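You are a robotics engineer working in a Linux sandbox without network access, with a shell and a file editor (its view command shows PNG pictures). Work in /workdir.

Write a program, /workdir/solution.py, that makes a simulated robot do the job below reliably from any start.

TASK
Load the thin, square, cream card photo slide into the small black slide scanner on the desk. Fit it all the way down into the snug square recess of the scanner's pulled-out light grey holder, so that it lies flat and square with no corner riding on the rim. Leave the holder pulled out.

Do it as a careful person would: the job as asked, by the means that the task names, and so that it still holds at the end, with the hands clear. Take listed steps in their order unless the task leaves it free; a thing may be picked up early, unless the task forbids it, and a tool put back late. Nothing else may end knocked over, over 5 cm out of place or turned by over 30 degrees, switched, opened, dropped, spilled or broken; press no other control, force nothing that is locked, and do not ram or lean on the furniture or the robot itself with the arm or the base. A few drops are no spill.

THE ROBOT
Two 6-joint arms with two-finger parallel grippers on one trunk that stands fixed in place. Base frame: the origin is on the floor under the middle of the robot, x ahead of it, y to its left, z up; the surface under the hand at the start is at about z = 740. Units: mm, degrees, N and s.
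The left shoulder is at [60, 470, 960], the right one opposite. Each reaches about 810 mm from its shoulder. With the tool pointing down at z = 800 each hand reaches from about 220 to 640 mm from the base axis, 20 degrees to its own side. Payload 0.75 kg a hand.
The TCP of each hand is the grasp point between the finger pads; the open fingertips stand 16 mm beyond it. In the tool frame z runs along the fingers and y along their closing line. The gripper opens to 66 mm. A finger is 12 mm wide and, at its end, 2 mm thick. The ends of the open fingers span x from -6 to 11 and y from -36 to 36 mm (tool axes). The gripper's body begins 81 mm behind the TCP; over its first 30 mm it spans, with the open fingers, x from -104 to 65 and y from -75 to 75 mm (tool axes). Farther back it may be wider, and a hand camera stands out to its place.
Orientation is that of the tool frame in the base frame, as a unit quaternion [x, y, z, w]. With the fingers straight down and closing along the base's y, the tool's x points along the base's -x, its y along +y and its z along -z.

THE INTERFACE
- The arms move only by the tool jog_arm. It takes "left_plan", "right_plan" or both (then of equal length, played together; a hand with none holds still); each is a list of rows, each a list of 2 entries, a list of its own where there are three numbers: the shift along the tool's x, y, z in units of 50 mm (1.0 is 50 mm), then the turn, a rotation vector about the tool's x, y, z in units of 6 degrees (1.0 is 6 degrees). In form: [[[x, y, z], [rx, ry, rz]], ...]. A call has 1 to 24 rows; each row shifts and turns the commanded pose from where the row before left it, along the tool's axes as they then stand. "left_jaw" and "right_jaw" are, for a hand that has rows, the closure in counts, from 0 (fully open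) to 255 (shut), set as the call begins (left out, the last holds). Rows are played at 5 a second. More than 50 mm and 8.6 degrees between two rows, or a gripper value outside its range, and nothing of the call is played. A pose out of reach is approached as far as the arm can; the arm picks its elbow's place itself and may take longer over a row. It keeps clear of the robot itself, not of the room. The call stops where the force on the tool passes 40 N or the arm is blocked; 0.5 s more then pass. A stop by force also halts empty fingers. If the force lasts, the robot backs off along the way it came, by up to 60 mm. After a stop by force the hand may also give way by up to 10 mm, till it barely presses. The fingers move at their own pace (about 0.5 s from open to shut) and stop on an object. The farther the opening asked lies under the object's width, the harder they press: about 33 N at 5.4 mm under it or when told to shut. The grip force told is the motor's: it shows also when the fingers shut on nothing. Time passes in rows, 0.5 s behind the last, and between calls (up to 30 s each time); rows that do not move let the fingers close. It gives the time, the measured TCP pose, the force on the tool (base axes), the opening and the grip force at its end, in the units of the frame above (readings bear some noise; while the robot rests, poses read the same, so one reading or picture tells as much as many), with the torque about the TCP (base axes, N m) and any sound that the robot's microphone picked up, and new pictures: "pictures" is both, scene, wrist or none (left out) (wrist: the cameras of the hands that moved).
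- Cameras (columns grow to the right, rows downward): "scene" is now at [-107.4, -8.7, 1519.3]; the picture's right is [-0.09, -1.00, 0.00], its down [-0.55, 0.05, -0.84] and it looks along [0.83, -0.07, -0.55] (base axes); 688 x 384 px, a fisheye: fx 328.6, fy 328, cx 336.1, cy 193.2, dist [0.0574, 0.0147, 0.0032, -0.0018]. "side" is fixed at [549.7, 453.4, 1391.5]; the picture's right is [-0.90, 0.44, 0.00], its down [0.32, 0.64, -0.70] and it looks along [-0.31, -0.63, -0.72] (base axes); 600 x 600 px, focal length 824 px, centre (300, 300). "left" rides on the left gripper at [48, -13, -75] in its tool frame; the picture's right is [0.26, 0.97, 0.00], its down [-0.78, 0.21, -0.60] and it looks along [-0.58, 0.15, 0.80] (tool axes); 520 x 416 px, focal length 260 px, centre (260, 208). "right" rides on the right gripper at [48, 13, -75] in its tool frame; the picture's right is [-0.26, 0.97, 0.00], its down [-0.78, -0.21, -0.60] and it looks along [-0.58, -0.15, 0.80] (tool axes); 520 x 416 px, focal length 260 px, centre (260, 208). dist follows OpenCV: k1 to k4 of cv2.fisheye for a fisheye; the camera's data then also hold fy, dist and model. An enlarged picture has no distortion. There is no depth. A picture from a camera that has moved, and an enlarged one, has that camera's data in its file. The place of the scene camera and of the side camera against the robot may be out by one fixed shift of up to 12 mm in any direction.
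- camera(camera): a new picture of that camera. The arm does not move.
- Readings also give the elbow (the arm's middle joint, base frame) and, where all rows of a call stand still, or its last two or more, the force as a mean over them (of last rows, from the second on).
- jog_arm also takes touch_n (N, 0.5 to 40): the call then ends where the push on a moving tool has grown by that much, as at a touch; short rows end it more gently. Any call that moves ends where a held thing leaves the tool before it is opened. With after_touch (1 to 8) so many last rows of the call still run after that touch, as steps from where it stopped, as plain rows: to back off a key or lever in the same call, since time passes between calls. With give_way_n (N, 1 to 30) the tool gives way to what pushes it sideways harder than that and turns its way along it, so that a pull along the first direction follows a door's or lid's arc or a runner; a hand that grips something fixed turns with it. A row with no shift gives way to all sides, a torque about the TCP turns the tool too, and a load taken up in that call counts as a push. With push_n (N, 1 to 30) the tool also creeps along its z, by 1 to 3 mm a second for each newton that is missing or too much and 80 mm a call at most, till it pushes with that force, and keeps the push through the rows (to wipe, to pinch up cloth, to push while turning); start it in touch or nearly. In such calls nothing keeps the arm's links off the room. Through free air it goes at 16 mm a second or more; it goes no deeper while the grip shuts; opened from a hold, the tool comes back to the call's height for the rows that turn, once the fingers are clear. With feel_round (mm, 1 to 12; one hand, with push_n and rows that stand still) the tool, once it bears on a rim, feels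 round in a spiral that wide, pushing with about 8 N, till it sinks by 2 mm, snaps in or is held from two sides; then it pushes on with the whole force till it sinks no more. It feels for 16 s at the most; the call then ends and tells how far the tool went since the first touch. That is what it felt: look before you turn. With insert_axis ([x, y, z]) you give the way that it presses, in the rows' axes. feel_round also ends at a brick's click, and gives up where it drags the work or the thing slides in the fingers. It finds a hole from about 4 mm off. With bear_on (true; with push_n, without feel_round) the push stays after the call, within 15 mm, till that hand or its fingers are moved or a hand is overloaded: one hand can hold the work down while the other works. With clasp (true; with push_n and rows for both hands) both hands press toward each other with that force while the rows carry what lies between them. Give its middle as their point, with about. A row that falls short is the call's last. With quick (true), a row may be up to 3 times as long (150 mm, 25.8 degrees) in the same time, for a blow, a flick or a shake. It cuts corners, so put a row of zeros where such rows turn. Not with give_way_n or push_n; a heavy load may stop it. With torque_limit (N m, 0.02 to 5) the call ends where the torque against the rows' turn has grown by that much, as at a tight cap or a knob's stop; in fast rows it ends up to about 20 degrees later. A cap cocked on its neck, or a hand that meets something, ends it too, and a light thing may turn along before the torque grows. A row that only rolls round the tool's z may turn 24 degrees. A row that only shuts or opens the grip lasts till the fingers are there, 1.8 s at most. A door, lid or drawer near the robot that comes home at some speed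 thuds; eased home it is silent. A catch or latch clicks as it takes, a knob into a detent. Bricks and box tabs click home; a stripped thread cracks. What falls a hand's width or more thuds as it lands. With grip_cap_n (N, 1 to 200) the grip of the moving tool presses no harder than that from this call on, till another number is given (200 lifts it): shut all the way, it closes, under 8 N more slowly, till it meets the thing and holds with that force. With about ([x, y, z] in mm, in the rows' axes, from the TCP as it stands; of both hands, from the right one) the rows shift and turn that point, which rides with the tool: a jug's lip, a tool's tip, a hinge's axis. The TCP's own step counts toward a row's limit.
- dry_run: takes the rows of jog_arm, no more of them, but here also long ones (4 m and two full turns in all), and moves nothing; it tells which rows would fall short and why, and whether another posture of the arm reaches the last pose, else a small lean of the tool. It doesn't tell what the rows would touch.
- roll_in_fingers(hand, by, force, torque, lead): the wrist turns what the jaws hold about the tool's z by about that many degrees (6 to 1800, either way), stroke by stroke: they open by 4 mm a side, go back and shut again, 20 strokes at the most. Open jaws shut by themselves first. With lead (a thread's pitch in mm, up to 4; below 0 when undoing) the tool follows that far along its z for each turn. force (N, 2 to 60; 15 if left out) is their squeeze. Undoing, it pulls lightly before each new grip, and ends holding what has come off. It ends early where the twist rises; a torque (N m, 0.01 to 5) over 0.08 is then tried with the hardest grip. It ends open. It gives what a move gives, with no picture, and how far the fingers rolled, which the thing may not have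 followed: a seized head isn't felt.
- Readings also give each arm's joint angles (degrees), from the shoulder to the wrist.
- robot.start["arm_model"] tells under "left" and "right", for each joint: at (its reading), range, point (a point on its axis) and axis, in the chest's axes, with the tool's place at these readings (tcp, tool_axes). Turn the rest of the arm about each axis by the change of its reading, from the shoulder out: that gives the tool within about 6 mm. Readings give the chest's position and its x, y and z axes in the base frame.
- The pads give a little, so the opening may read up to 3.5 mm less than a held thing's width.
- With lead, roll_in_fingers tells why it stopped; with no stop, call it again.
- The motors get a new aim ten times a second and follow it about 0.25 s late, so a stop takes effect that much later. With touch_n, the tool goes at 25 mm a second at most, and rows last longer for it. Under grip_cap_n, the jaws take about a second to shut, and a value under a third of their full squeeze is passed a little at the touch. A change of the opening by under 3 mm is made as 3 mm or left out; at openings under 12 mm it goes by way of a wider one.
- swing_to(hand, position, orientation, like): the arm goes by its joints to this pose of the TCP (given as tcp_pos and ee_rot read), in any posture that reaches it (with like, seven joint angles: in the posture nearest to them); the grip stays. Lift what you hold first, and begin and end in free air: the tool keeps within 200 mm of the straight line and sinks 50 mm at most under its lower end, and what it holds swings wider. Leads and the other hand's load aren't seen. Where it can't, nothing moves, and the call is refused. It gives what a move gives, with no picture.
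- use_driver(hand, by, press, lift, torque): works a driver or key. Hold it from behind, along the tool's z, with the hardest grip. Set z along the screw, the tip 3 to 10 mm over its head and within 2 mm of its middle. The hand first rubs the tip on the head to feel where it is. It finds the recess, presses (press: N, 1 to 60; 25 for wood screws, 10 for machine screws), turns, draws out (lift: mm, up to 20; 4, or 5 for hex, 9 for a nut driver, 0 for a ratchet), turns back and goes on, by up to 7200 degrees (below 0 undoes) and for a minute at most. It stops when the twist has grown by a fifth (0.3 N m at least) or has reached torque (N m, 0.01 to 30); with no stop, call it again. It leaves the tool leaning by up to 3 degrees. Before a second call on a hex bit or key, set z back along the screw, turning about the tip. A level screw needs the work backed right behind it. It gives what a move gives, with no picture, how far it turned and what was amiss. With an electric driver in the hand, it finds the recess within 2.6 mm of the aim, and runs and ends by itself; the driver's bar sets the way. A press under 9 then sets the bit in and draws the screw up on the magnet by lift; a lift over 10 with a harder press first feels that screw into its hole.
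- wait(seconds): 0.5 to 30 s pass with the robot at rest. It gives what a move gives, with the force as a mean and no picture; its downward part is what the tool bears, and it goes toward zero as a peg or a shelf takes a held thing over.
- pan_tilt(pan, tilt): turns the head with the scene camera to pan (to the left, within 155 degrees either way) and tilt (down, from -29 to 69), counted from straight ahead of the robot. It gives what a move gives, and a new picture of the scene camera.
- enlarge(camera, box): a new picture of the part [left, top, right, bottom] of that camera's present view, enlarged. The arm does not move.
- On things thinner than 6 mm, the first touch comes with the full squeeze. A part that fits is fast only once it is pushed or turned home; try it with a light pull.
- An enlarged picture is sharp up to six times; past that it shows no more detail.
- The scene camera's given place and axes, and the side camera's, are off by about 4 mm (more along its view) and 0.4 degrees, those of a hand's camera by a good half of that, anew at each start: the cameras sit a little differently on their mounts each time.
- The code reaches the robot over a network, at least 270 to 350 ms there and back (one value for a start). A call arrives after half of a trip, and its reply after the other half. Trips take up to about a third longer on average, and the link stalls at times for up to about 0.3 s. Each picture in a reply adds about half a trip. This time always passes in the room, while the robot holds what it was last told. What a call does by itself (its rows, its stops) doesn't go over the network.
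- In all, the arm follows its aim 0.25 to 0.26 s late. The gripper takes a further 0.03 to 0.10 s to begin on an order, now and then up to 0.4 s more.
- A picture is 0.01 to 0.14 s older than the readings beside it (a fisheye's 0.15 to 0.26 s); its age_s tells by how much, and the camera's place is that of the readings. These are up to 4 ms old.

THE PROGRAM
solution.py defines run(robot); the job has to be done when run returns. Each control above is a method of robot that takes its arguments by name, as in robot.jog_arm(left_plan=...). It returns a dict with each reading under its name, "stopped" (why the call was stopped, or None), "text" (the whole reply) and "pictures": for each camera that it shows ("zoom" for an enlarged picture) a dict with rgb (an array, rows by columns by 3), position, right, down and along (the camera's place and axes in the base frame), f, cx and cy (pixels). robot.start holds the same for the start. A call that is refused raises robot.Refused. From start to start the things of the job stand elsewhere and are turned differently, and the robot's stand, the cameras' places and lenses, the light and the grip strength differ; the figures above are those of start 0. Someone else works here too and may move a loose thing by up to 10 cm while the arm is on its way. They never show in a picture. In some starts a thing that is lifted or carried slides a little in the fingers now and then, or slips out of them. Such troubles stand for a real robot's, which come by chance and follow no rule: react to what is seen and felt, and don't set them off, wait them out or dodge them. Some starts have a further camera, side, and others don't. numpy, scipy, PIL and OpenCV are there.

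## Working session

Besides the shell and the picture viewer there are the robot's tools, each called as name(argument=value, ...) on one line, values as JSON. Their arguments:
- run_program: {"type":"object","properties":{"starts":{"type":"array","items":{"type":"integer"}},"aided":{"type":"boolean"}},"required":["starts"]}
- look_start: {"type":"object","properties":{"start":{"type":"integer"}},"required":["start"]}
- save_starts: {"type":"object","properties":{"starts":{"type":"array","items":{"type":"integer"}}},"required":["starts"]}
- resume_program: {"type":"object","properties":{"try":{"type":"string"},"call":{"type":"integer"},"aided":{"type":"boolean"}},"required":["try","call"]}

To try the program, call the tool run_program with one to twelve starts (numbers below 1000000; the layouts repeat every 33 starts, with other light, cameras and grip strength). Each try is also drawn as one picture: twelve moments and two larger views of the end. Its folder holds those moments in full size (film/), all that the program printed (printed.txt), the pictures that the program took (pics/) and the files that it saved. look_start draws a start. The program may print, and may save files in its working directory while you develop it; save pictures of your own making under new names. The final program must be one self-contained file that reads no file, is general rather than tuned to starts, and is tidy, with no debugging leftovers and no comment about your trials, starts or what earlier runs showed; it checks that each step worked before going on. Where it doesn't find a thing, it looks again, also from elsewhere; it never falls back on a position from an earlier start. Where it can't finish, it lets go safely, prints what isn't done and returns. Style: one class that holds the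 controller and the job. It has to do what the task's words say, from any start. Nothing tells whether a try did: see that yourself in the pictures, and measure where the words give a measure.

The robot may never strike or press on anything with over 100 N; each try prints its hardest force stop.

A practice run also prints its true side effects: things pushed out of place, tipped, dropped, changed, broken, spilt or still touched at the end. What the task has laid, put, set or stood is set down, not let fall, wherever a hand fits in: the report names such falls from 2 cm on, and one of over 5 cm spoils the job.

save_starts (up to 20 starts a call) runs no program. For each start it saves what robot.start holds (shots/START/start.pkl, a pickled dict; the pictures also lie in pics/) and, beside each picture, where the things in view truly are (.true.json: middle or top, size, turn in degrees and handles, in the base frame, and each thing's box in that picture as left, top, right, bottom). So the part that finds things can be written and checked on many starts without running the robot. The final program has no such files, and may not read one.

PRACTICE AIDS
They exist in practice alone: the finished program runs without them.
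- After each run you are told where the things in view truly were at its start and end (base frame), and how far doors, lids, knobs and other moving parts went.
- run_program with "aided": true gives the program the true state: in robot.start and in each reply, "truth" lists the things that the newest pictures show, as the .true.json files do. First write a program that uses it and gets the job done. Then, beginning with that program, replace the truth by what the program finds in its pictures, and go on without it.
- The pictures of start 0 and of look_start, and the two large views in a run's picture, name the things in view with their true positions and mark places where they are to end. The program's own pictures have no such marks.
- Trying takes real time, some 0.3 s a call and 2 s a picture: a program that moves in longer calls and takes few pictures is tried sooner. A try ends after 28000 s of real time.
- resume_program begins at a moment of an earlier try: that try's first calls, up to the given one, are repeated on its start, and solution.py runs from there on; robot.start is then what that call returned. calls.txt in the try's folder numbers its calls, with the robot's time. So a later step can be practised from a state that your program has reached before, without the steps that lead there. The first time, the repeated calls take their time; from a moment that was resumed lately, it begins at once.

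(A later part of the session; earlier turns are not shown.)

```bash
cd /workdir; ls runs/006_start0; cat > kin.py <<'E'
import numpy as np
from scipy.spatial.transform import Rotation as Rot
IDX=[0,1,3,4,5,6]
class Kin:
    def __init__(s,start,h):
        m=start['arm_model'][h]
        C=np.array(start['chest axes']).T; c=np.array(start['chest position'])
        s.at=np.array(m['at'])[IDX]
        s.pt=np.array(m['point'])[IDX]@C.T+c
        s.ax=np.array(m['axis'])[IDX]@C.T; s.ax/=np.linalg.norm(s.ax,axis=1)[:,None]
        s.p0=C@np.array(m['tcp'])+c; s.R0=Rot.from_matrix(C@np.array(m['tool_axes']).T).as_matrix()
    def fk(s,q,jac=False):
        R=np.eye(3); t=np.zeros(3); A=[];P=[]
        for i in range(6):
            A.append(R@s.ax[i]); P.append(R@s.pt[i]+t)
            Ri=Rot.from_rotvec(s.ax[i]*np.radians(q[i]-s.at[i])).as_matrix()
            t=t+R@(s.pt[i]-Ri@s.pt[i]); R=R@Ri
        p=R@s.p0+t; R=R@s.R0
        if not jac: return p,R
        A=np.array(A);P=np.array(P)
        return p,R,np.vstack([np.cross(A,p-P).T,A.T])
    def ik(s,p,R,q):
        q=np.array(q,float)
        for _ in range(30):
            pp,RR,J=s.fk(q,True)
            e=np.r_[p-pp,Rot.from_matrix(R@RR.T).as_rotvec()]
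            d=np.degrees(np.linalg.lstsq(J,e,rcond=None)[0]); q+=d*min(1,15/max(1e-9,abs(d).max()))
            if abs(d).max()<1e-4: break
        return q
E
cat > an1.py <<'E'
import pickle,numpy as np,sys
from kin import *
np.set_printoptions(precision=2,suppress=True,linewidth=200)
D=pickle.load(open(sys.argv[1],'rb')); h='right'
K=Kin(D['start'],h)
for e in D['log']:
    if e['cmd'] is None: continue
    r=e['r']; q=np.array(r[h+'_joint angles'])[IDX]
    p,R,J=K.fk(q,True); pm=np.array(r[h+'_tcp_pos']); Rm=Rot.from_quat(r[h+'_ee_rot']).as_matrix()
    qc=K.ik(*e['cmd'],q); qm=K.ik(pm,Rm,q)
    F=np.array(r.get(h+'_mean force',r[h+'_ft_force'])); M=np.array(r[h+'_moment'])
    tau=J.T@np.r_[F/1000,M]
    print(f"{e['tag'][3:][:30]:30s}", 'fkerr %.1f'%np.linalg.norm(p-pm), 'dp',pm-e['cmd'][0],'cmd-q',qc-q,'tau',tau)
E
python3 an1.py runs/006_start0/log.pkl
```

```text
calls.txt
film
film.png
log.pkl
pics
printed.txt
solution.py
ng                             fkerr 0.3 dp [ 1.4 -1.5 -0.3] cmd-q [ 0.29 -0.16  0.21 -0.15 -0.42  0.51] tau [ 0.26 -3.35 -3.48 -0.06 -0.84 -0.1 ]
[0. 0. 0.] [0. 0. 0.]          fkerr 0.6 dp [ 1.  -1.5 -1.3] cmd-q [ 0.29 -0.16  0.11 -0.15 -0.22  0.51] tau [-0.12 -2.96 -2.68 -0.2  -0.42 -0.1 ]
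[0. 0. 0.] [0. 0. 0.]          fkerr 0.3 dp [ 0.7 -1.9 -2. ] cmd-q [ 0.29 -0.26  0.01 -0.15 -0.22  0.51] tau [-0.37 -2.4  -1.94 -0.23 -0.17 -0.05]
[0. 0. 6.] [0. 0. 0.]          fkerr 0.3 dp [-0.8 -3.  -7.8] cmd-q [ 0.19 -0.86 -0.27 -0.15  0.26  0.41] tau [-0.09  0.09  0.69 -0.11  0.14 -0.03]
[0. 0. 6.] [0. 0. 0.]          fkerr 0.3 dp [ -2.5  -4.9 -13.6] cmd-q [ 0.19 -1.46 -0.56 -0.15  0.35  0.41] tau [-0.26  1.27  1.41 -0.22  0.17 -0.06]
[0. 0. 6.] [0. 0. 0.]          fkerr 0.4 dp [ -4.1  -6.8 -19. ] cmd-q [ 0.19 -2.03 -0.78 -0.15  0.35  0.31] tau [-0.26  3.25  3.1  -0.21  0.53 -0.06]
[0. 0. 6.] [0. 0. 0.]          fkerr 0.2 dp [ -5.1  -7.5 -23.1] cmd-q [ 0.09 -2.5  -0.83 -0.05  0.35  0.21] tau [-0.45  4.22  3.02 -0.05  0.09  0.08]
[0. 0. 6.] [0. 0. 0.]          fkerr 0.1 dp [ -4.9  -7.  -23.3] cmd-q [ 0.09 -2.54 -0.8  -0.05  0.37  0.21] tau [-0.33  4.2   3.03 -0.05  0.1  -0.01]
[0. 0. 6.] [0. 0. 0.]          fkerr 0.6 dp [ -5.   -6.9 -22.9] cmd-q [ 0.09 -2.48 -0.89 -0.06  0.29  0.21] tau [-0.1   4.19  3.14  0.02  0.15 -0.01]
[0. 0. 6.] [0. 0. 0.]          fkerr 0.3 dp [ -4.6  -6.5 -23.1] cmd-q [ 0.09 -2.49 -0.8  -0.06  0.42  0.21] tau [-0.28  4.1   3.03 -0.05  0.11 -0.  ]
[0. 0. 6.] [0. 0. 0.]          fkerr 0.5 dp [ -5.   -6.5 -23.4] cmd-q [ 0.09 -2.39 -0.94 -0.06  0.36  0.11] tau [-0.32  3.96  2.81 -0.04 -0.   -0.01]
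[0. 0. 0.] [0. 0. 0.]          fkerr 0.4 dp [ -4.6  -5.8 -22.4] cmd-q [-0.01 -2.39 -0.84 -0.06  0.36  0.11] tau [-0.28  3.55  1.98 -0.06 -0.39  0.02]
t                              fkerr 0.6 dp [ -3.9  -5.2 -20.8] cmd-q [-0.01 -2.29 -0.64 -0.06  0.36  0.11] tau [-0.26  2.97  1.05 -0.06 -0.75  0.02]
[ 0.  0. -6.] [0. 0. 0.]       fkerr 0.4 dp [ -3.3  -3.9 -14.5] cmd-q [-0.01 -1.69 -0.2  -0.06 -0.28  0.11] tau [-0.17  0.2  -2.16  0.01 -1.33 -0.  ]
[ 0.  0. -6.] [0. 0. 0.]       fkerr 0.2 dp [-1.3 -1.6 -8.7] cmd-q [-0.01 -1.18  0.11 -0.06 -0.21  0.11] tau [ 0.01 -1.6  -3.95  0.08 -1.83 -0.01]
[ 0.  0. -6.] [0. 0. 0.]       fkerr 0.0 dp [-1.  -0.9 -4.6] cmd-q [-0.01 -0.64  0.1  -0.05 -0.23  0.11] tau [-0.14 -2.26 -3.45  0.04 -1.18  0.05]
[ 0.  0. -6.] [0. 0. 0.]       fkerr 0.2 dp [-0.7 -0.6 -1.6] cmd-q [-0.01 -0.2  -0.03 -0.05 -0.15  0.11] tau [-0.03 -2.94 -3.1   0.07 -0.69  0.04]
[ 0.  0. -6.] [0. 0. 0.]       fkerr 0.6 dp [-0.9 -0.8 -2.2] cmd-q [-0.01 -0.23  0.02  0.05 -0.15  0.11] tau [-0.1  -2.52 -1.92  0.   -0.03  0.01]
[ 0.  0. -6.] [0. 0. 0.]       fkerr 0.1 dp [-0.1 -0.2 -1.7] cmd-q [-0.01 -0.36  0.24  0.05 -0.25  0.11] tau [-0.03 -2.81 -2.46  0.02 -0.32  0.01]
[ 0.  0. -6.] [0. 0. 0.]       fkerr 0.5 dp [-0.5 -0.4 -1.5] cmd-q [-0.01 -0.26  0.03  0.05 -0.14  0.11] tau [-0.07 -3.06 -3.01  0.03 -0.56  0.02]
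[ 0.  0. -6.] [0. 0. 0.]       fkerr 0.4 dp [-0.2  0.2 -1.1] cmd-q [-0.01 -0.26  0.21  0.05 -0.22  0.11] tau [-0.   -3.03 -2.91  0.07 -0.56  0.04]
[ 0.  0. -6.] [0. 0. 0.]       fkerr 0.5 dp [-0.5 -0.4 -1.1] cmd-q [-0.01 -0.24  0.16  0.05 -0.2   0.11] tau [ 0.15 -3.13 -3.01  0.05 -0.59 -0.01]
[ 0.  0. -6.] [0. 0. 0.]       fkerr 0.4 dp [-0.5 -0.2 -1.1] cmd-q [-0.01 -0.2   0.09  0.05 -0.16  0.11] tau [-0.   -2.99 -2.96  0.05 -0.61  0.02]
[4. 0. 0.] [0. 0. 0.]          fkerr 0.6 dp [-3.7 -2.8 -5.3] cmd-q [-0.1  -0.31 -0.73  0.05  0.16  0.01] tau [0.36 1.24 5.14 0.24 3.   0.06]
[4. 0. 0.] [0. 0. 0.]          fkerr 0.2 dp [-3.4 -3.3 -5.5] cmd-q [-0.09 -0.31 -0.76  0.05  0.3   0.02] tau [0.2  1.55 6.06 0.12 3.29 0.04]
[4. 0. 0.] [0. 0. 0.]          fkerr 0.2 dp [-3.9 -2.9 -6. ] cmd-q [-0.17 -0.3  -0.8   0.05  0.33 -0.06] tau [0.24 1.58 5.87 0.09 3.17 0.01]
[4. 0. 0.] [0. 0. 0.]          fkerr 0.4 dp [-3.8 -3.  -5.2] cmd-q [-0.15 -0.19 -0.75  0.05  0.18 -0.04] tau [0.32 1.66 6.07 0.2  3.28 0.08]
[4. 0. 0.] [0. 0. 0.]          fkerr 0.4 dp [-3.9 -2.6 -5.3] cmd-q [-0.13 -0.28 -0.72  0.05  0.23 -0.11] tau [0.28 1.76 6.28 0.13 3.4  0.04]
[-4.  0.  0.] [0. 0. 0.]       fkerr 0.5 dp [ 0.1 -2.6 -5.4] cmd-q [ 0.25 -0.69  0.05  0.05 -0.22  0.26] tau [-0.33 -2.28 -3.6  -0.08 -1.47  0.02]
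[-4.  0.  0.] [0. 0. 0.]       fkerr 0.8 dp [-1.3 -3.1 -9. ] cmd-q [ 0.13 -1.1   0.1   0.05 -0.17  0.24] tau [-0.31 -2.01 -4.24 -0.12 -1.92 -0.  ]
[-4.  0.  0.] [0. 0. 0.]       fkerr 0.5 dp [ -1.1  -3.6 -11.7] cmd-q [ 0.21 -1.51  0.14  0.05 -0.2   0.22] tau [-0.27 -1.63 -4.68 -0.09 -2.32 -0.  ]
[-4.  0.  0.] [0. 0. 0.]       fkerr 0.6 dp [ -2.5  -4.  -14.6] cmd-q [ 0.1  -1.91  0.17  0.05 -0.14  0.21] tau [-0.06 -0.96 -4.98 -0.   -2.76 -0.01]
[-4.  0.  0.] [0. 0. 0.]       fkerr 0.2 dp [ -2.9  -4.6 -17.2] cmd-q [ 0.09 -2.3   0.19  0.05 -0.16  0.21] tau [-0.37 -0.53 -5.55 -0.12 -3.29 -0.04]
[-4.  0.  0.] [0. 0. 0.]       fkerr 0.5 dp [ -2.2  -5.8 -18.4] cmd-q [ 0.19 -2.49  0.2   0.05 -0.28  0.3 ] tau [-0.26 -0.11 -5.69 -0.08 -3.56 -0.01]
[-4.  0.  0.] [0. 0. 0.]       fkerr 0.5 dp [ -3.1  -5.9 -18.8] cmd-q [ 0.09 -2.47  0.1   0.05 -0.1   0.2 ] tau [-0.31 -0.15 -5.68 -0.14 -3.5  -0.04]
[-4.  0.  0.] [0. 0. 0.]       fkerr 0.4 dp [ -2.8  -5.5 -17.8] cmd-q [ 0.1  -2.45  0.18  0.05 -0.31  0.21] tau [-0.4  -0.1  -5.56 -0.17 -3.44 -0.04]
[0. 4. 0.] [0. 0. 0.]          fkerr 0.5 dp [ -5.   -7.9 -17.3] cmd-q [ 0.11 -1.86 -0.71  0.05  0.19  0.22] tau [-0.21  2.8   1.9  -0.08  0.11 -0.02]
[0. 4. 0.] [0. 0. 0.]          fkerr 0.3 dp [ -4.2  -7.4 -14.2] cmd-q [ 0.12 -1.37 -0.91  0.05  0.3   0.23] tau [-0.13  3.12  4.43 -0.01  1.57 -0.01]
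[0. 4. 0.] [0. 0. 0.]          fkerr 0.5 dp [ -3.   -6.4 -10.4] cmd-q [ 0.12 -0.87 -0.92  0.05  0.31  0.24] tau [-0.3   2.64  5.28 -0.09  2.34  0.01]
[0. 4. 0.] [0. 0. 0.]          fkerr 0.2 dp [-2.  -4.5 -6.2] cmd-q [ 0.12 -0.36 -0.74  0.05  0.23  0.24] tau [-0.23  1.71  5.75 -0.07  3.03 -0.03]
[0. 4. 0.] [0. 0. 0.]          fkerr 0.8 dp [-1.3 -5.4 -5.5] cmd-q [ 0.32 -0.15 -0.88  0.05  0.36  0.33] tau [-0.36  1.64  5.99 -0.12  3.23 -0.03]
[ 0. -4.  0.] [0. 0. 0.]       fkerr 0.2 dp [-1.5 -1.4 -5.8] cmd-q [-0.08 -0.76  0.06  0.05 -0.07  0.04] tau [ 0.12 -2.11 -3.19  0.1  -1.11  0.02]
[ 0. -4.  0.] [0. 0. 0.]       fkerr 0.4 dp [-2.2 -1.8 -8.9] cmd-q [-0.08 -1.27  0.18  0.05 -0.19 -0.06] tau [ 0.33 -1.76 -4.11  0.19 -1.88  0.04]
[ 0. -4.  0.] [0. 0. 0.]       fkerr 0.6 dp [ -3.3  -2.9 -13. ] cmd-q [-0.08 -1.67  0.09  0.05 -0.2  -0.07] tau [ 0.26 -1.29 -4.9   0.16 -2.58  0.05]
[ 0. -4.  0.] [0. 0. 0.]       fkerr 0.2 dp [ -4.   -4.1 -16.7] cmd-q [-0.09 -2.16 -0.01  0.05 -0.01  0.02] tau [ 0.38 -0.58 -5.23  0.19 -3.02  0.03]
[ 0. -4.  0.] [0. 0. 0.]       fkerr 0.5 dp [ -4.2  -5.1 -17.7] cmd-q [-0.1  -2.35  0.08  0.05 -0.21  0.01] tau [ 0.35 -0.12 -5.61  0.21 -3.45  0.05]
[ 0. -4.  0.] [0. 0. 0.]       fkerr 0.4 dp [ -4.1  -4.6 -17.9] cmd-q [-0.12 -2.43  0.16  0.05 -0.2  -0.01] tau [ 0.29 -0.28 -5.81  0.11 -3.5  -0.  ]
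[ 0. -4.  0.] [0. 0. 0.]       fkerr 0.3 dp [ -4.3  -4.2 -17.7] cmd-q [-0.14 -2.41  0.13  0.05 -0.19 -0.03] tau [ 0.38 -0.04 -5.52  0.16 -3.37  0.02]
[ 0. -4.  0.] [0. 0. 0.]       fkerr 0.8 dp [ -5.1  -3.8 -18.4] cmd-q [-0.27 -2.48  0.18  0.05 -0.07 -0.16] tau [ 0.34 -0.04 -5.41  0.14 -3.42  0.02]
[0. 0. 0.] [0. 0. 2.]          fkerr 0.5 dp [ -5.1  -4.2 -18. ] cmd-q [-0.17 -2.48  0.08  0.05 -0.17 -0.05] tau [ 0.24  1.36 -2.01 -0.01 -2.14 -0.04]
[0. 0. 0.] [0. 0. 2.]          fkerr 0.3 dp [ -4.6  -4.7 -17.7] cmd-q [-0.17 -2.38  0.08  0.25 -0.17 -0.55] tau [ 0.12  0.18 -4.93  0.15 -3.18  0.06]
[0. 0. 0.] [0. 0. 2.]          fkerr 0.6 dp [ -4.4  -5.4 -17.2] cmd-q [-0.07 -2.38  0.08  0.25 -0.27 -0.65] tau [-0.31  0.86 -3.9   0.04 -2.73  0.08]
[0. 0. 0.] [0. 0. 2.]          fkerr 0.5 dp [ -5.   -4.9 -17.2] cmd-q [-0.06 -2.28 -0.02  0.04 -0.26 -0.15] tau [ 0.09  1.73 -1.88  0.18 -1.76  0.09]
[0. 0. 0.] [ 0.  0. -2.]       fkerr 0.7 dp [ -4.8  -5.1 -16.9] cmd-q [-0.07 -2.18 -0.02  0.15 -0.27 -0.05] tau [-0.2   0.23 -4.23  0.   -2.62  0.01]
[0. 0. 0.] [ 0.  0. -2.]       fkerr 0.5 dp [ -4.6  -5.3 -16.8] cmd-q [-0.07 -2.18 -0.12  0.25 -0.17  0.05] tau [ 0.14  0.88 -2.68  0.13 -1.89  0.03]
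[0. 0. 0.] [ 0.  0. -2.]       fkerr 0.5 dp [ -4.7  -5.2 -16.5] cmd-q [-0.07 -2.08 -0.12  0.15 -0.17  0.25] tau [ 0.14  0.91 -2.75  0.11 -1.9  -0.01]
[0. 0. 0.] [ 0.  0. -2.]       fkerr 0.3 dp [ -4.2  -5.1 -16.3] cmd-q [ 0.03 -2.08 -0.12 -0.05 -0.07  0.44] tau [ 0.28  1.72 -0.34 -0.04 -0.96 -0.08]
[0. 0. 0.] [ 0.  0. -2.]       fkerr 0.2 dp [ -3.9  -5.  -16.1] cmd-q [ 0.03 -2.08 -0.12 -0.05  0.03  0.24] tau [-0.19 -0.05 -4.41  0.05 -2.64  0.05]
[0. 0. 0.] [ 0.  0. -2.]       fkerr 0.3 dp [ -4.3  -5.3 -15.9] cmd-q [-0.07 -1.98 -0.22  0.05 -0.07 -0.06] tau [-0.13  1.37 -1.41 -0.12 -1.4   0.01]
[0. 0. 0.] [2. 0. 0.]          fkerr 0.5 dp [ -3.5  -4.4 -16.9] cmd-q [-0.05 -2.48  0.55  0.27 -0.78 -0.14] tau [ 0.26 -0.04 -5.53  0.04 -3.32 -0.06]
[0. 0. 0.] [2. 0. 0.]          fkerr 0.3 dp [ -4.4  -5.2 -17.3] cmd-q [-0.04 -2.34  0.1   0.24 -0.36 -0.39] tau [ 0.15 -0.06 -5.43  0.06 -3.18 -0.04]
[0. 0. 0.] [2. 0. 0.]          fkerr 0.7 dp [ -3.9  -3.8 -17.8] cmd-q [-0.15 -2.45  0.12  0.28 -0.1  -0.03] tau [ 0.09 -0.14 -5.61  0.14 -3.22 -0.  ]
[0. 0. 0.] [2. 0. 0.]          fkerr 0.5 dp [ -4.1  -4.1 -16.9] cmd-q [-0.07 -2.41  0.41 -0.   -0.58  0.21] tau [ 0.08 -0.17 -5.59  0.16 -3.16 -0.04]
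[0. 0. 0.] [-2.  0.  0.]       fkerr 0.5 dp [ -5.8  -7.5 -16.5] cmd-q [ 0.15 -1.75 -0.88 -0.22  0.4  -0.03] tau [-0.3   3.33  3.29 -0.13  0.71  0.06]
[0. 0. 0.] [-2.  0.  0.]       fkerr 0.4 dp [ -3.7  -5.7 -11.3] cmd-q [ 0.16 -1.04 -0.9  -0.06  0.54  0.01] tau [-0.16  2.75  4.72 -0.08  1.77  0.04]
[0. 0. 0.] [-2.  0.  0.]       fkerr 0.2 dp [-3.1 -4.4 -5.3] cmd-q [ 0.05 -0.28 -0.75  0.07  0.12  0.06] tau [-0.12  1.63  5.63 -0.16  2.8  -0.02]
[0. 0. 0.] [-2.  0.  0.]       fkerr 0.2 dp [-2.  -4.5 -4.3] cmd-q [ 0.23 -0.18 -0.72 -0.25  0.13  0.34] tau [-0.27  1.4   5.66 -0.04  2.92 -0.  ]
[0. 0. 0.] [-2.  0.  0.]       fkerr 0.3 dp [-2.3 -4.2 -4.8] cmd-q [ 0.2  -0.24 -0.71 -0.34  0.16  0.17] tau [-0.27  1.72  6.02  0.06  3.11  0.05]
[0. 0. 0.] [-2.  0.  0.]       fkerr 0.3 dp [-2.1 -3.8 -5.6] cmd-q [ 0.15 -0.36 -0.63 -0.12  0.22  0.06] tau [-0.28  1.27  5.5   0.12  3.04  0.02]
[0. 0. 0.] [0. 2. 0.]          fkerr 0.4 dp [-3.4 -3.3 -5.2] cmd-q [-0.25 -0.29 -0.82  0.4   0.42 -0.44] tau [ 0.28  1.59  5.96  0.05  3.16 -0.04]
[0. 0. 0.] [0. 2. 0.]          fkerr 0.3 dp [-3.5 -3.3 -4.8] cmd-q [-0.14 -0.28 -0.74  0.13  0.17 -0.12] tau [0.26 1.75 6.08 0.04 3.22 0.01]
[0. 0. 0.] [0. 2. 0.]          fkerr 0.4 dp [-2.9 -2.5 -4.5] cmd-q [-0.12 -0.43 -0.38 -0.04 -0.14  0.02] tau [ 0.32  1.42  5.27 -0.12  3.18 -0.  ]
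[0. 0. 0.] [0. 2. 0.]          fkerr 0.3 dp [-3.9 -3.2 -4.9] cmd-q [-0.27 -0.13 -0.95  0.41  0.49 -0.32] tau [ 0.53  1.7   6.17 -0.06  3.36 -0.02]
[0. 0. 0.] [ 0. -2.  0.]       fkerr 0.3 dp [-0.3 -2.6 -7.2] cmd-q [ 0.18 -0.93  0.02 -0.04  0.06  0.42] tau [-0.35 -1.97 -3.51 -0.02 -1.34  0.01]
[0. 0. 0.] [ 0. -2.  0.]       fkerr 0.6 dp [ -1.5  -3.2 -11. ] cmd-q [ 0.26 -1.68  0.36 -0.17 -0.43  0.38] tau [-0.28 -1.48 -4.6   0.03 -2.32  0.03]
[0. 0. 0.] [ 0. -2.  0.]       fkerr 0.6 dp [ -2.5  -5.1 -16.6] cmd-q [ 0.25 -2.39  0.28 -0.4  -0.38  0.46] tau [-0.39 -0.54 -5.45 -0.09 -3.26  0.02]
[0. 0. 0.] [ 0. -2.  0.]       fkerr 0.7 dp [ -3.2  -5.5 -18. ] cmd-q [ 0.25 -2.56  0.37 -0.32 -0.38  0.16] tau [-0.32 -0.36 -5.76 -0.1  -3.51  0.07]
[0. 0. 0.] [ 0. -2.  0.]       fkerr 0.4 dp [ -3.5  -5.7 -17.3] cmd-q [ 0.26 -2.29 -0.05 -0.45 -0.13  0.39] tau [-0.29 -0.02 -5.53 -0.16 -3.4   0.04]
[0. 0. 0.] [ 0. -2.  0.]       fkerr 0.2 dp [ -3.5  -5.9 -17.3] cmd-q [ 0.09 -2.28 -0.01 -0.1  -0.21  0.26] tau [ 0.08 -0.09 -5.53 -0.12 -3.34  0.05]
```

```bash
cd /workdir; ls runs/006_start0/pics | grep zoom.png | tr '\n' ' '; python3 - <<'E'
from PIL import Image
import glob
fs=sorted(glob.glob('runs/006_start0/pics/*zoom.png'))
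a=Image.open('runs/005_start0/pics/010_zoom.png').crop((170,60,430,320)).resize((650,650),Image.BICUBIC)
b=Image.open('runs/005_start0/pics/011_zoom.png').crop((210,440,400,600)).resize((760,640),Image.BICUBIC)
W=Image.new('RGB',(1410,650)); W.paste(a,(0,0)); W.paste(b,(650,0)); W.save('pics/a.png')
E
```

```text
003_zoom.png 016_zoom.png 032_zoom.png 040_zoom.png 051_zoom.png 058_zoom.png 070_zoom.png 076_zoom.png 085_zoom.png 091_zoom.png 100_zoom.png 106_zoom.png 114_zoom.png 
```

View /workdir/pics/a.png

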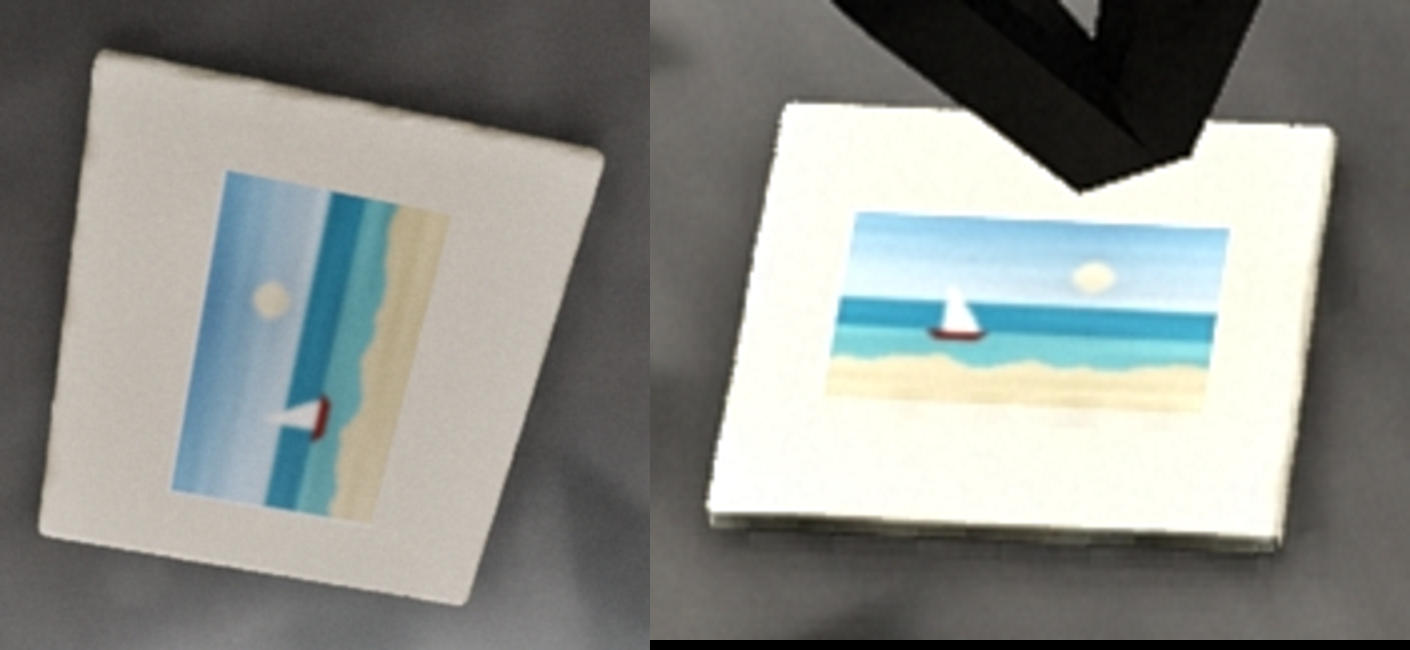

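```bash
cd /workdir; cat > vis.py <<'E'
import numpy as np, cv2
from scipy.spatial.transform import Rotation as Rot
from scipy.ndimage import map_coordinates, gaussian_filter1d
from scipy.optimize import least_squares

def camR(p):
    return Rot.from_matrix(np.array([p['right'],p['down'],p['along']],float).T).as_matrix()
def proj(p,X):
    c=(np.asarray(X,float)-np.asarray(p['position']))@camR(p)
    return np.stack([p['f']*c[...,0]/c[...,2]+p['cx']-0.5,p['f']*c[...,1]/c[...,2]+p['cy']-0.5],-1)
def back(p,uv,z):
    uv=np.asarray(uv,float)
    d=np.stack([(uv[...,0]+.5-p['cx'])/p['f'],(uv[...,1]+.5-p['cy'])/p['f'],np.ones(uv.shape[:-1])],-1)@camR(p).T
    o=np.asarray(p['position'])
    return o+d*((z-o[2])/d[...,2])[...,None]
def quad_simple(p):
    g=cv2.GaussianBlur(p['rgb'].astype(np.float32).mean(2),(0,0),1)
    best=None
    for t in range(60,250,10):
        cs,_=cv2.findContours((g>t).astype(np.uint8),cv2.RETR_EXTERNAL,cv2.CHAIN_APPROX_NONE)
        for c in cs:
            a=cv2.contourArea(c)
            if a<2000: continue
            q=cv2.approxPolyDP(c,0.03*cv2.arcLength(c,True),True)
            if len(q)!=4: continue
            X=back(p,q[:,0],743); L=np.linalg.norm(X-np.roll(X,1,0),axis=1)
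            e=abs(L/50-1).max()+abs(cv2.contourArea(q)/a-1)
            if best is None or e<best[0]: best=(e,q[:,0].astype(float))
    return best[1]
def refine_quad(p,q,w=5):
    g=cv2.GaussianBlur(p['rgb'].astype(np.float32).mean(2),(0,0),0.7)
    c=q.mean(0); pts=[]
    for i in range(4):
        a,b=q[i],q[(i+1)%4]; t=(b-a)/np.linalg.norm(b-a); n=np.array([t[1],-t[0]])
        if n@(a-c)<0: n=-n
        P=a+(b-a)*np.linspace(.06,.94,40)[:,None]; s=np.arange(-w,w+.01,.25)
        S=P[:,None]+s[None,:,None]*n
        v=map_coordinates(g,[S[...,1],S[...,0]],order=1)
        d=-gaussian_filter1d(v,2,axis=1,order=1); k=d.argmax(1)
        pts.append(P+s[k][:,None]*n)
    return pts
def fit_square(p,pts,q,half=25):
    obj=np.array([[-1,-1,0],[1,-1,0],[1,1,0],[-1,1,0]],float)*half
    X=back(p,q,743)
    if np.cross(X[1]-X[0],X[2]-X[1])[2]<0: obj=obj[[0,3,2,1]]
    c=X.mean(0); best=None
    e=X[1]-X[0]; eo=obj[1]-obj[0]; yaw=np.arctan2(e[1],e[0])-np.arctan2(eo[1],eo[0])
    def res(x):
        R=Rot.from_rotvec([x[3],x[4],0]).as_matrix()@Rot.from_rotvec([0,0,x[5]]).as_matrix()
        u=proj(p,obj@R.T+x[:3]); r=[]
        for i in range(4):
            t=u[(i+1)%4]-u[i]; t/=np.linalg.norm(t); r.append((pts[i]-u[i])@[t[1],-t[0]])
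        return np.concatenate(r)
    s=least_squares(res,np.r_[c,0,0,yaw],loss='soft_l1',f_scale=.5)
    return s.x,np.std(s.fun)
E
cat > an2.py <<'E'
import pickle,sys
from vis import *
np.set_printoptions(precision=2,suppress=True,linewidth=200)
D=pickle.load(open(sys.argv[1],'rb')); h='right'
for e in D['log']:
    if e['cmd'] is not None: last=e; continue
    p=e['r']['pictures']['zoom']; q=quad_simple(p); x,s=fit_square(p,refine_quad(p,q),q)
    r=last['r']; Rm=Rot.from_quat(r[h+'_ee_rot']).as_matrix(); pm=np.array(r[h+'_tcp_pos'])
    print(last['tag'][:32],pm,'slide',x[:3],'rot',np.degrees(x[3:]),'rms %.2f'%s,'cam',Rm.T@(p['position']-pm))
E
python3 an2.py runs/006_start0/log.pkl
```

```text
mv [0. 0. 0.] [0. 0. 0.] [ 344.  -119.5  828.7] slide [ 352.61 -112.56  735.61] rot [ -2.12  -4.69 -25.58] rms 0.15 cam [ 47.21  13.1  -73.27]
mv [0. 0. 6.] [0. 0. 0.] [ 338.  -124.5  854.6] slide [ 355.77 -114.33  736.05] rot [ -2.44  -4.73 -26.  ] rms 0.18 cam [ 46.89  13.13 -73.53]
mv [ 0.  0. -6.] [0. 0. 0.] [ 342.5 -118.2  816.9] slide [ 351.45 -112.02  735.66] rot [ -1.53  -4.29 -25.35] rms 0.14 cam [ 47.34  12.9  -73.16]
mv [4. 0. 0.] [0. 0. 0.] [ 359.1 -120.6  812.7] slide [ 351.21 -113.72  734.21] rot [ -2.19  -4.56 -25.5 ] rms 0.18 cam [ 46.96  13.16 -73.06]
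mv [-4.  0.  0.] [0. 0. 0.] [ 328.2 -123.5  800.2] slide [ 348.64 -110.    736.36] rot [ -0.43   4.05 -24.71] rms 3.01 cam [ 47.29  13.09 -73.28]
mv [0. 4. 0.] [0. 0. 0.] [ 329.7 -103.4  812.5] slide [ 351.78 -109.9   737.85] rot [ -4.66  -0.19 -25.59] rms 1.48 cam [ 46.81  13.26 -73.46]
mv [ 0. -4.  0.] [0. 0. 0.] [ 325.9 -133.8  799.6] slide [ 329.66 -112.17  533.3 ] rot [-1211.36  7893.44 -8409.09] rms 3.51 cam [ 46.99  13.18 -73.39]
mv [0. 0. 0.] [0. 0. 2.] [ 326.  -134.9  800.8] slide [487.31  61.88 245.72] rot [-25395.17  11010.13 -22311.28] rms 5.05 cam [ 47.32  12.77 -73.35]Traceback (most recent call last):
  File "/workdir/an2.py", line 7, in <module>
    p=e['r']['pictures']['zoom']; q=quad_simple(p); x,s=fit_square(p,refine_quad(p,q),q)
                                    ~~~~~~~~~~~^^^
  File "/workdir/vis.py", line 29, in quad_simple
    return best[1]
           ~~~~^^^
TypeError: 'NoneType' object is not subscriptable
```

```bash
cd /workdir; cat > an3.py <<'E'
import pickle,sys
from vis import *
from PIL import Image,ImageDraw
np.set_printoptions(precision=2,suppress=True,linewidth=200)
W=Image.new('RGB',(160*8,160*4))
for s in range(8):
    d=pickle.load(open(f'shots/{s}/start.pkl','rb'))
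    for j,h in enumerate(['left','right']):
        p=d['pictures'][h]; Rm=Rot.from_quat(d[h+'_ee_rot']).as_matrix(); pm=np.array(d[h+'_tcp_pos'])
        print(s,h,p['f'],p['cx'],p['cy'],Rm.T@(p['position']-pm),np.degrees(Rot.from_matrix(Rm.T@camR(p)).as_rotvec()))
        for k,sg in enumerate([-1,1]):
            u=proj(p,pm+np.array([[x,sg*33,16] for x in(-6,0,6)])@Rm.T)
            c=np.array({(0,0):(170,140),(0,1):(340,182),(1,0):(182,184),(1,1):(348,142)}[j,k])
            im=Image.fromarray((255*(p['rgb']/255.)**.6).astype(np.uint8)).crop((c[0]-20,c[1]-20,c[0]+20,c[1]+20)).resize((160,160),Image.BICUBIC)
            dr=ImageDraw.Draw(im)
            for a in u:
                b=(a+.5-c+20)*4; dr.ellipse([b[0]-1,b[1]-1,b[0]+1,b[1]+1],fill=(255,0,0))
            W.paste(im,(s*160,(j*2+k)*160))
W.save('pics/a.png')
E
python3 an3.py
```

```text
0 left 259.7 260.0 208.0 [ 46.92 -11.7  -74.22] [-31.24 -23.81  72.43]
0 right 259.7 260.0 208.0 [ 46.94  13.36 -73.46] [-25.64 -33.21 100.77]
1 left 259.7 260.0 208.0 [ 46.92 -13.7  -74.43] [-31.14 -23.87  72.46]
1 right 259.7 260.0 208.0 [ 47.44  12.16 -73.65] [-25.65 -33.38 100.77]
2 left 259.7 260.0 208.0 [ 48.65 -12.41 -74.26] [-31.   -23.94  72.45]
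2 right 259.7 260.0 208.0 [ 47.72  12.85 -73.79] [-25.55 -33.28 100.81]
3 left 259.7 260.0 208.0 [ 46.95 -14.1  -74.33] [-31.21 -23.91  72.47]
3 right 259.7 260.0 208.0 [ 47.44  11.81 -73.43] [-25.83 -33.28 100.82]
4 left 259.7 260.0 208.0 [ 46.9  -11.56 -74.35] [-31.2  -23.98  72.37]
4 right 259.7 260.0 208.0 [ 47.42  12.91 -73.52] [-25.81 -33.35 100.79]
5 left 259.7 260.0 208.0 [ 48.77 -11.9  -74.11] [-31.28 -24.08  72.45]
5 right 259.7 260.0 208.0 [ 48.06  13.01 -73.42] [-25.7  -33.35 100.85]
6 left 259.7 260.0 208.0 [ 46.4  -13.15 -74.51] [-31.29 -23.85  72.52]
6 right 259.7 260.0 208.0 [ 47.07  12.41 -73.41] [-25.66 -33.33 100.86]
7 left 259.7 260.0 208.0 [ 48.6  -11.81 -74.46] [-31.08 -24.    72.5 ]
7 right 259.7 260.0 208.0 [ 48.19  13.01 -73.82] [-25.6  -33.54 100.75]
```

View /workdir/pics/a.png

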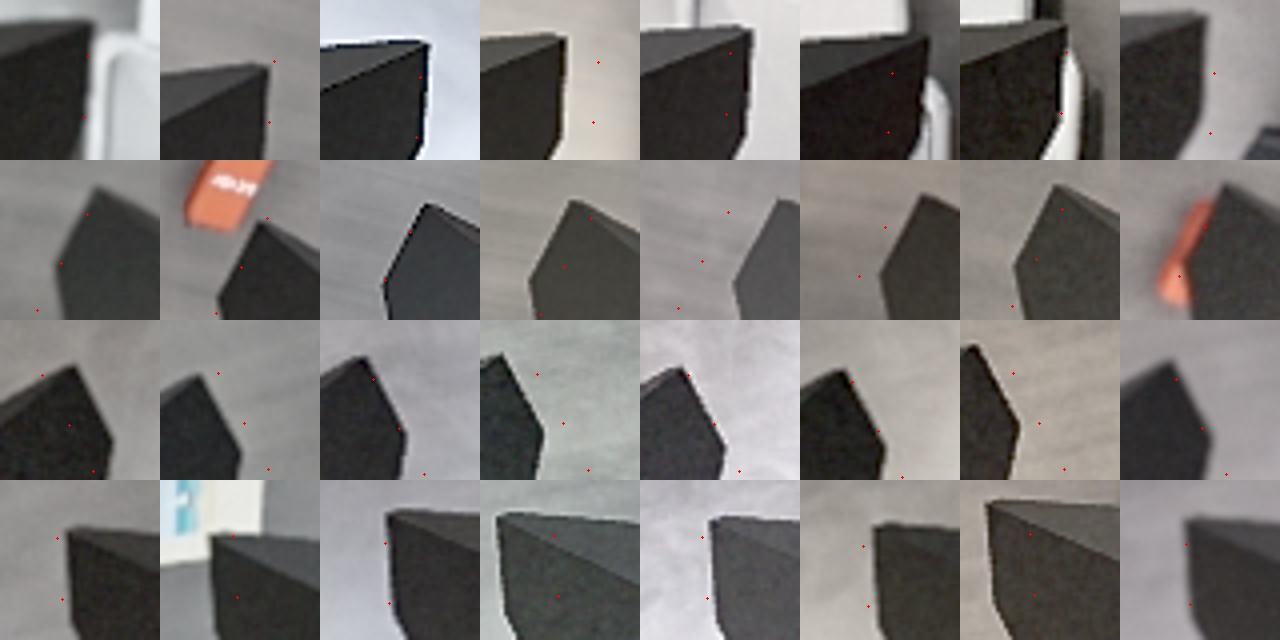

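```bash
cd /workdir; python3 - <<'E'
import pickle,json,numpy as np
for s in range(40):
    d=pickle.load(open(f'shots/{s}/start.pkl','rb')); p=d['pictures']['side']
    t=[t for t in json.load(open(f'shots/{s}/pics/000_side.true.json'))['things'] if t['name']=='slide scanner holder']
    if t and 'box' in t[0]:
        v=np.array(t[0]['centre'])-p['position']
        print(s,t[0]['box'],'el %.0f az %.0f d %.0f'%(np.degrees(np.arcsin(-v[2]/np.linalg.norm(v))),np.degrees(np.arctan2(-v[1],-v[0])),np.linalg.norm(v)),end=' | ')
E
cat > solution.py <<'E'
import numpy as np, pickle
def run(robot):
    s=robot.start; p=s['pictures']['side']
    w=[t for t in s['truth'] if t['name']=='slide scanner holder'][0]
    c=(np.array(w['centre'])-p['position'])@np.array([p['right'],p['down'],p['along']]).T
    u=p['f']*c[:2]/c[2]+[p['cx'],p['cy']]; r=p['f']*75/c[2]
    b=np.clip([u[0]-r,u[1]-r,u[0]+r,u[1]+r],0,600)
    z=robot.enlarge(camera='side',box=[int(v) for v in b])
    pickle.dump(dict(truth=s['truth'],pic=z['pictures']['zoom']),open('log.pkl','wb'))
E
```

```text
0 [127, 467, 270, 574] el 60 az 76 d 725 | 1 [371, 425, 458, 512] el 62 az -23 d 757 | 2 [395, 338, 458, 394] el 42 az -61 d 1194 | 3 [259, 251, 325, 308] el 51 az -140 d 1339 | 4 [118, 477, 256, 584] el 49 az 70 d 690 | 5 [320, 439, 404, 523] el 63 az -6 d 730 | 6 [207, 464, 321, 588] el 67 az 40 d 758 | 7 [346, 307, 419, 378] el 44 az -55 d 841 | 8 [376, 301, 486, 368] el 49 az -127 d 915 | 9 [326, 448, 402, 517] el 53 az 20 d 675 | 10 [271, 275, 373, 352] el 50 az -134 d 924 | 11 [171, 436, 288, 540] el 47 az 62 d 701 | 12 [418, 392, 529, 450] el 40 az -92 d 800 | 13 [155, 407, 252, 451] el 40 az 106 d 1051 | 14 [303, 407, 378, 483] el 62 az -18 d 760 | 15 [377, 321, 450, 365] el 35 az -72 d 1202 | 16 [285, 359, 394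, 436] el 42 az -138 d 853 | 17 [337, 359, 443, 442] el 58 az -27 d 878 | 18 [293, 283, 382, 344] el 41 az -138 d 1024 | 19 [358, 298, 440, 369] el 52 az -64 d 877 | 20 [94, 456, 227, 533] el 52 az 98 d 739 | 21 [278, 372, 387, 436] el 35 az -135 d 867 | 22 [113, 469, 251, 552] el 52 az 91 d 712 | 23 [322, 280, 407, 342] el 50 az -71 d 897 | 24 [186, 439, 291, 556] el 60 az 37 d 711 | 25 [329, 312, 389, 370] el 45 az -54 d 1200 | 26 [363, 408, 445, 478] el 55 az -23 d 742 | 27 [381, 337, 460, 379] el 41 az -43 d 919 | 28 [339, 311, 441, 373] el 41 az -134 d 947 | 29 [351, 418, 455, 533] el 58 az -46 d 752 | 30 [231, 341, 323, 399] el 34 az -139 d 913 | 31 [309, 409, 385, 485] el 55 az 44 d 809 | 32 [213, 317, 291, 380] el 47 az -137 d 932 | 33 [369, 456, 454, 540] el 64 az -18 d 757 | 34 [382, 361, 476, 445] el 39 az -60 d 766 | 35 [451, 335, 562, 395] el 38 az -85 d 866 | 36 [410, 348, 476, 410] el 44 az -58 d 1156 | 37 [304, 463, 401, 559] el 55 az 26 d 683 | 38 [257, 461, 344, 518] el 53 az 7 d 687 | 39 [206, 466, 330, 593] el 63 az 50 d 718 | 
```

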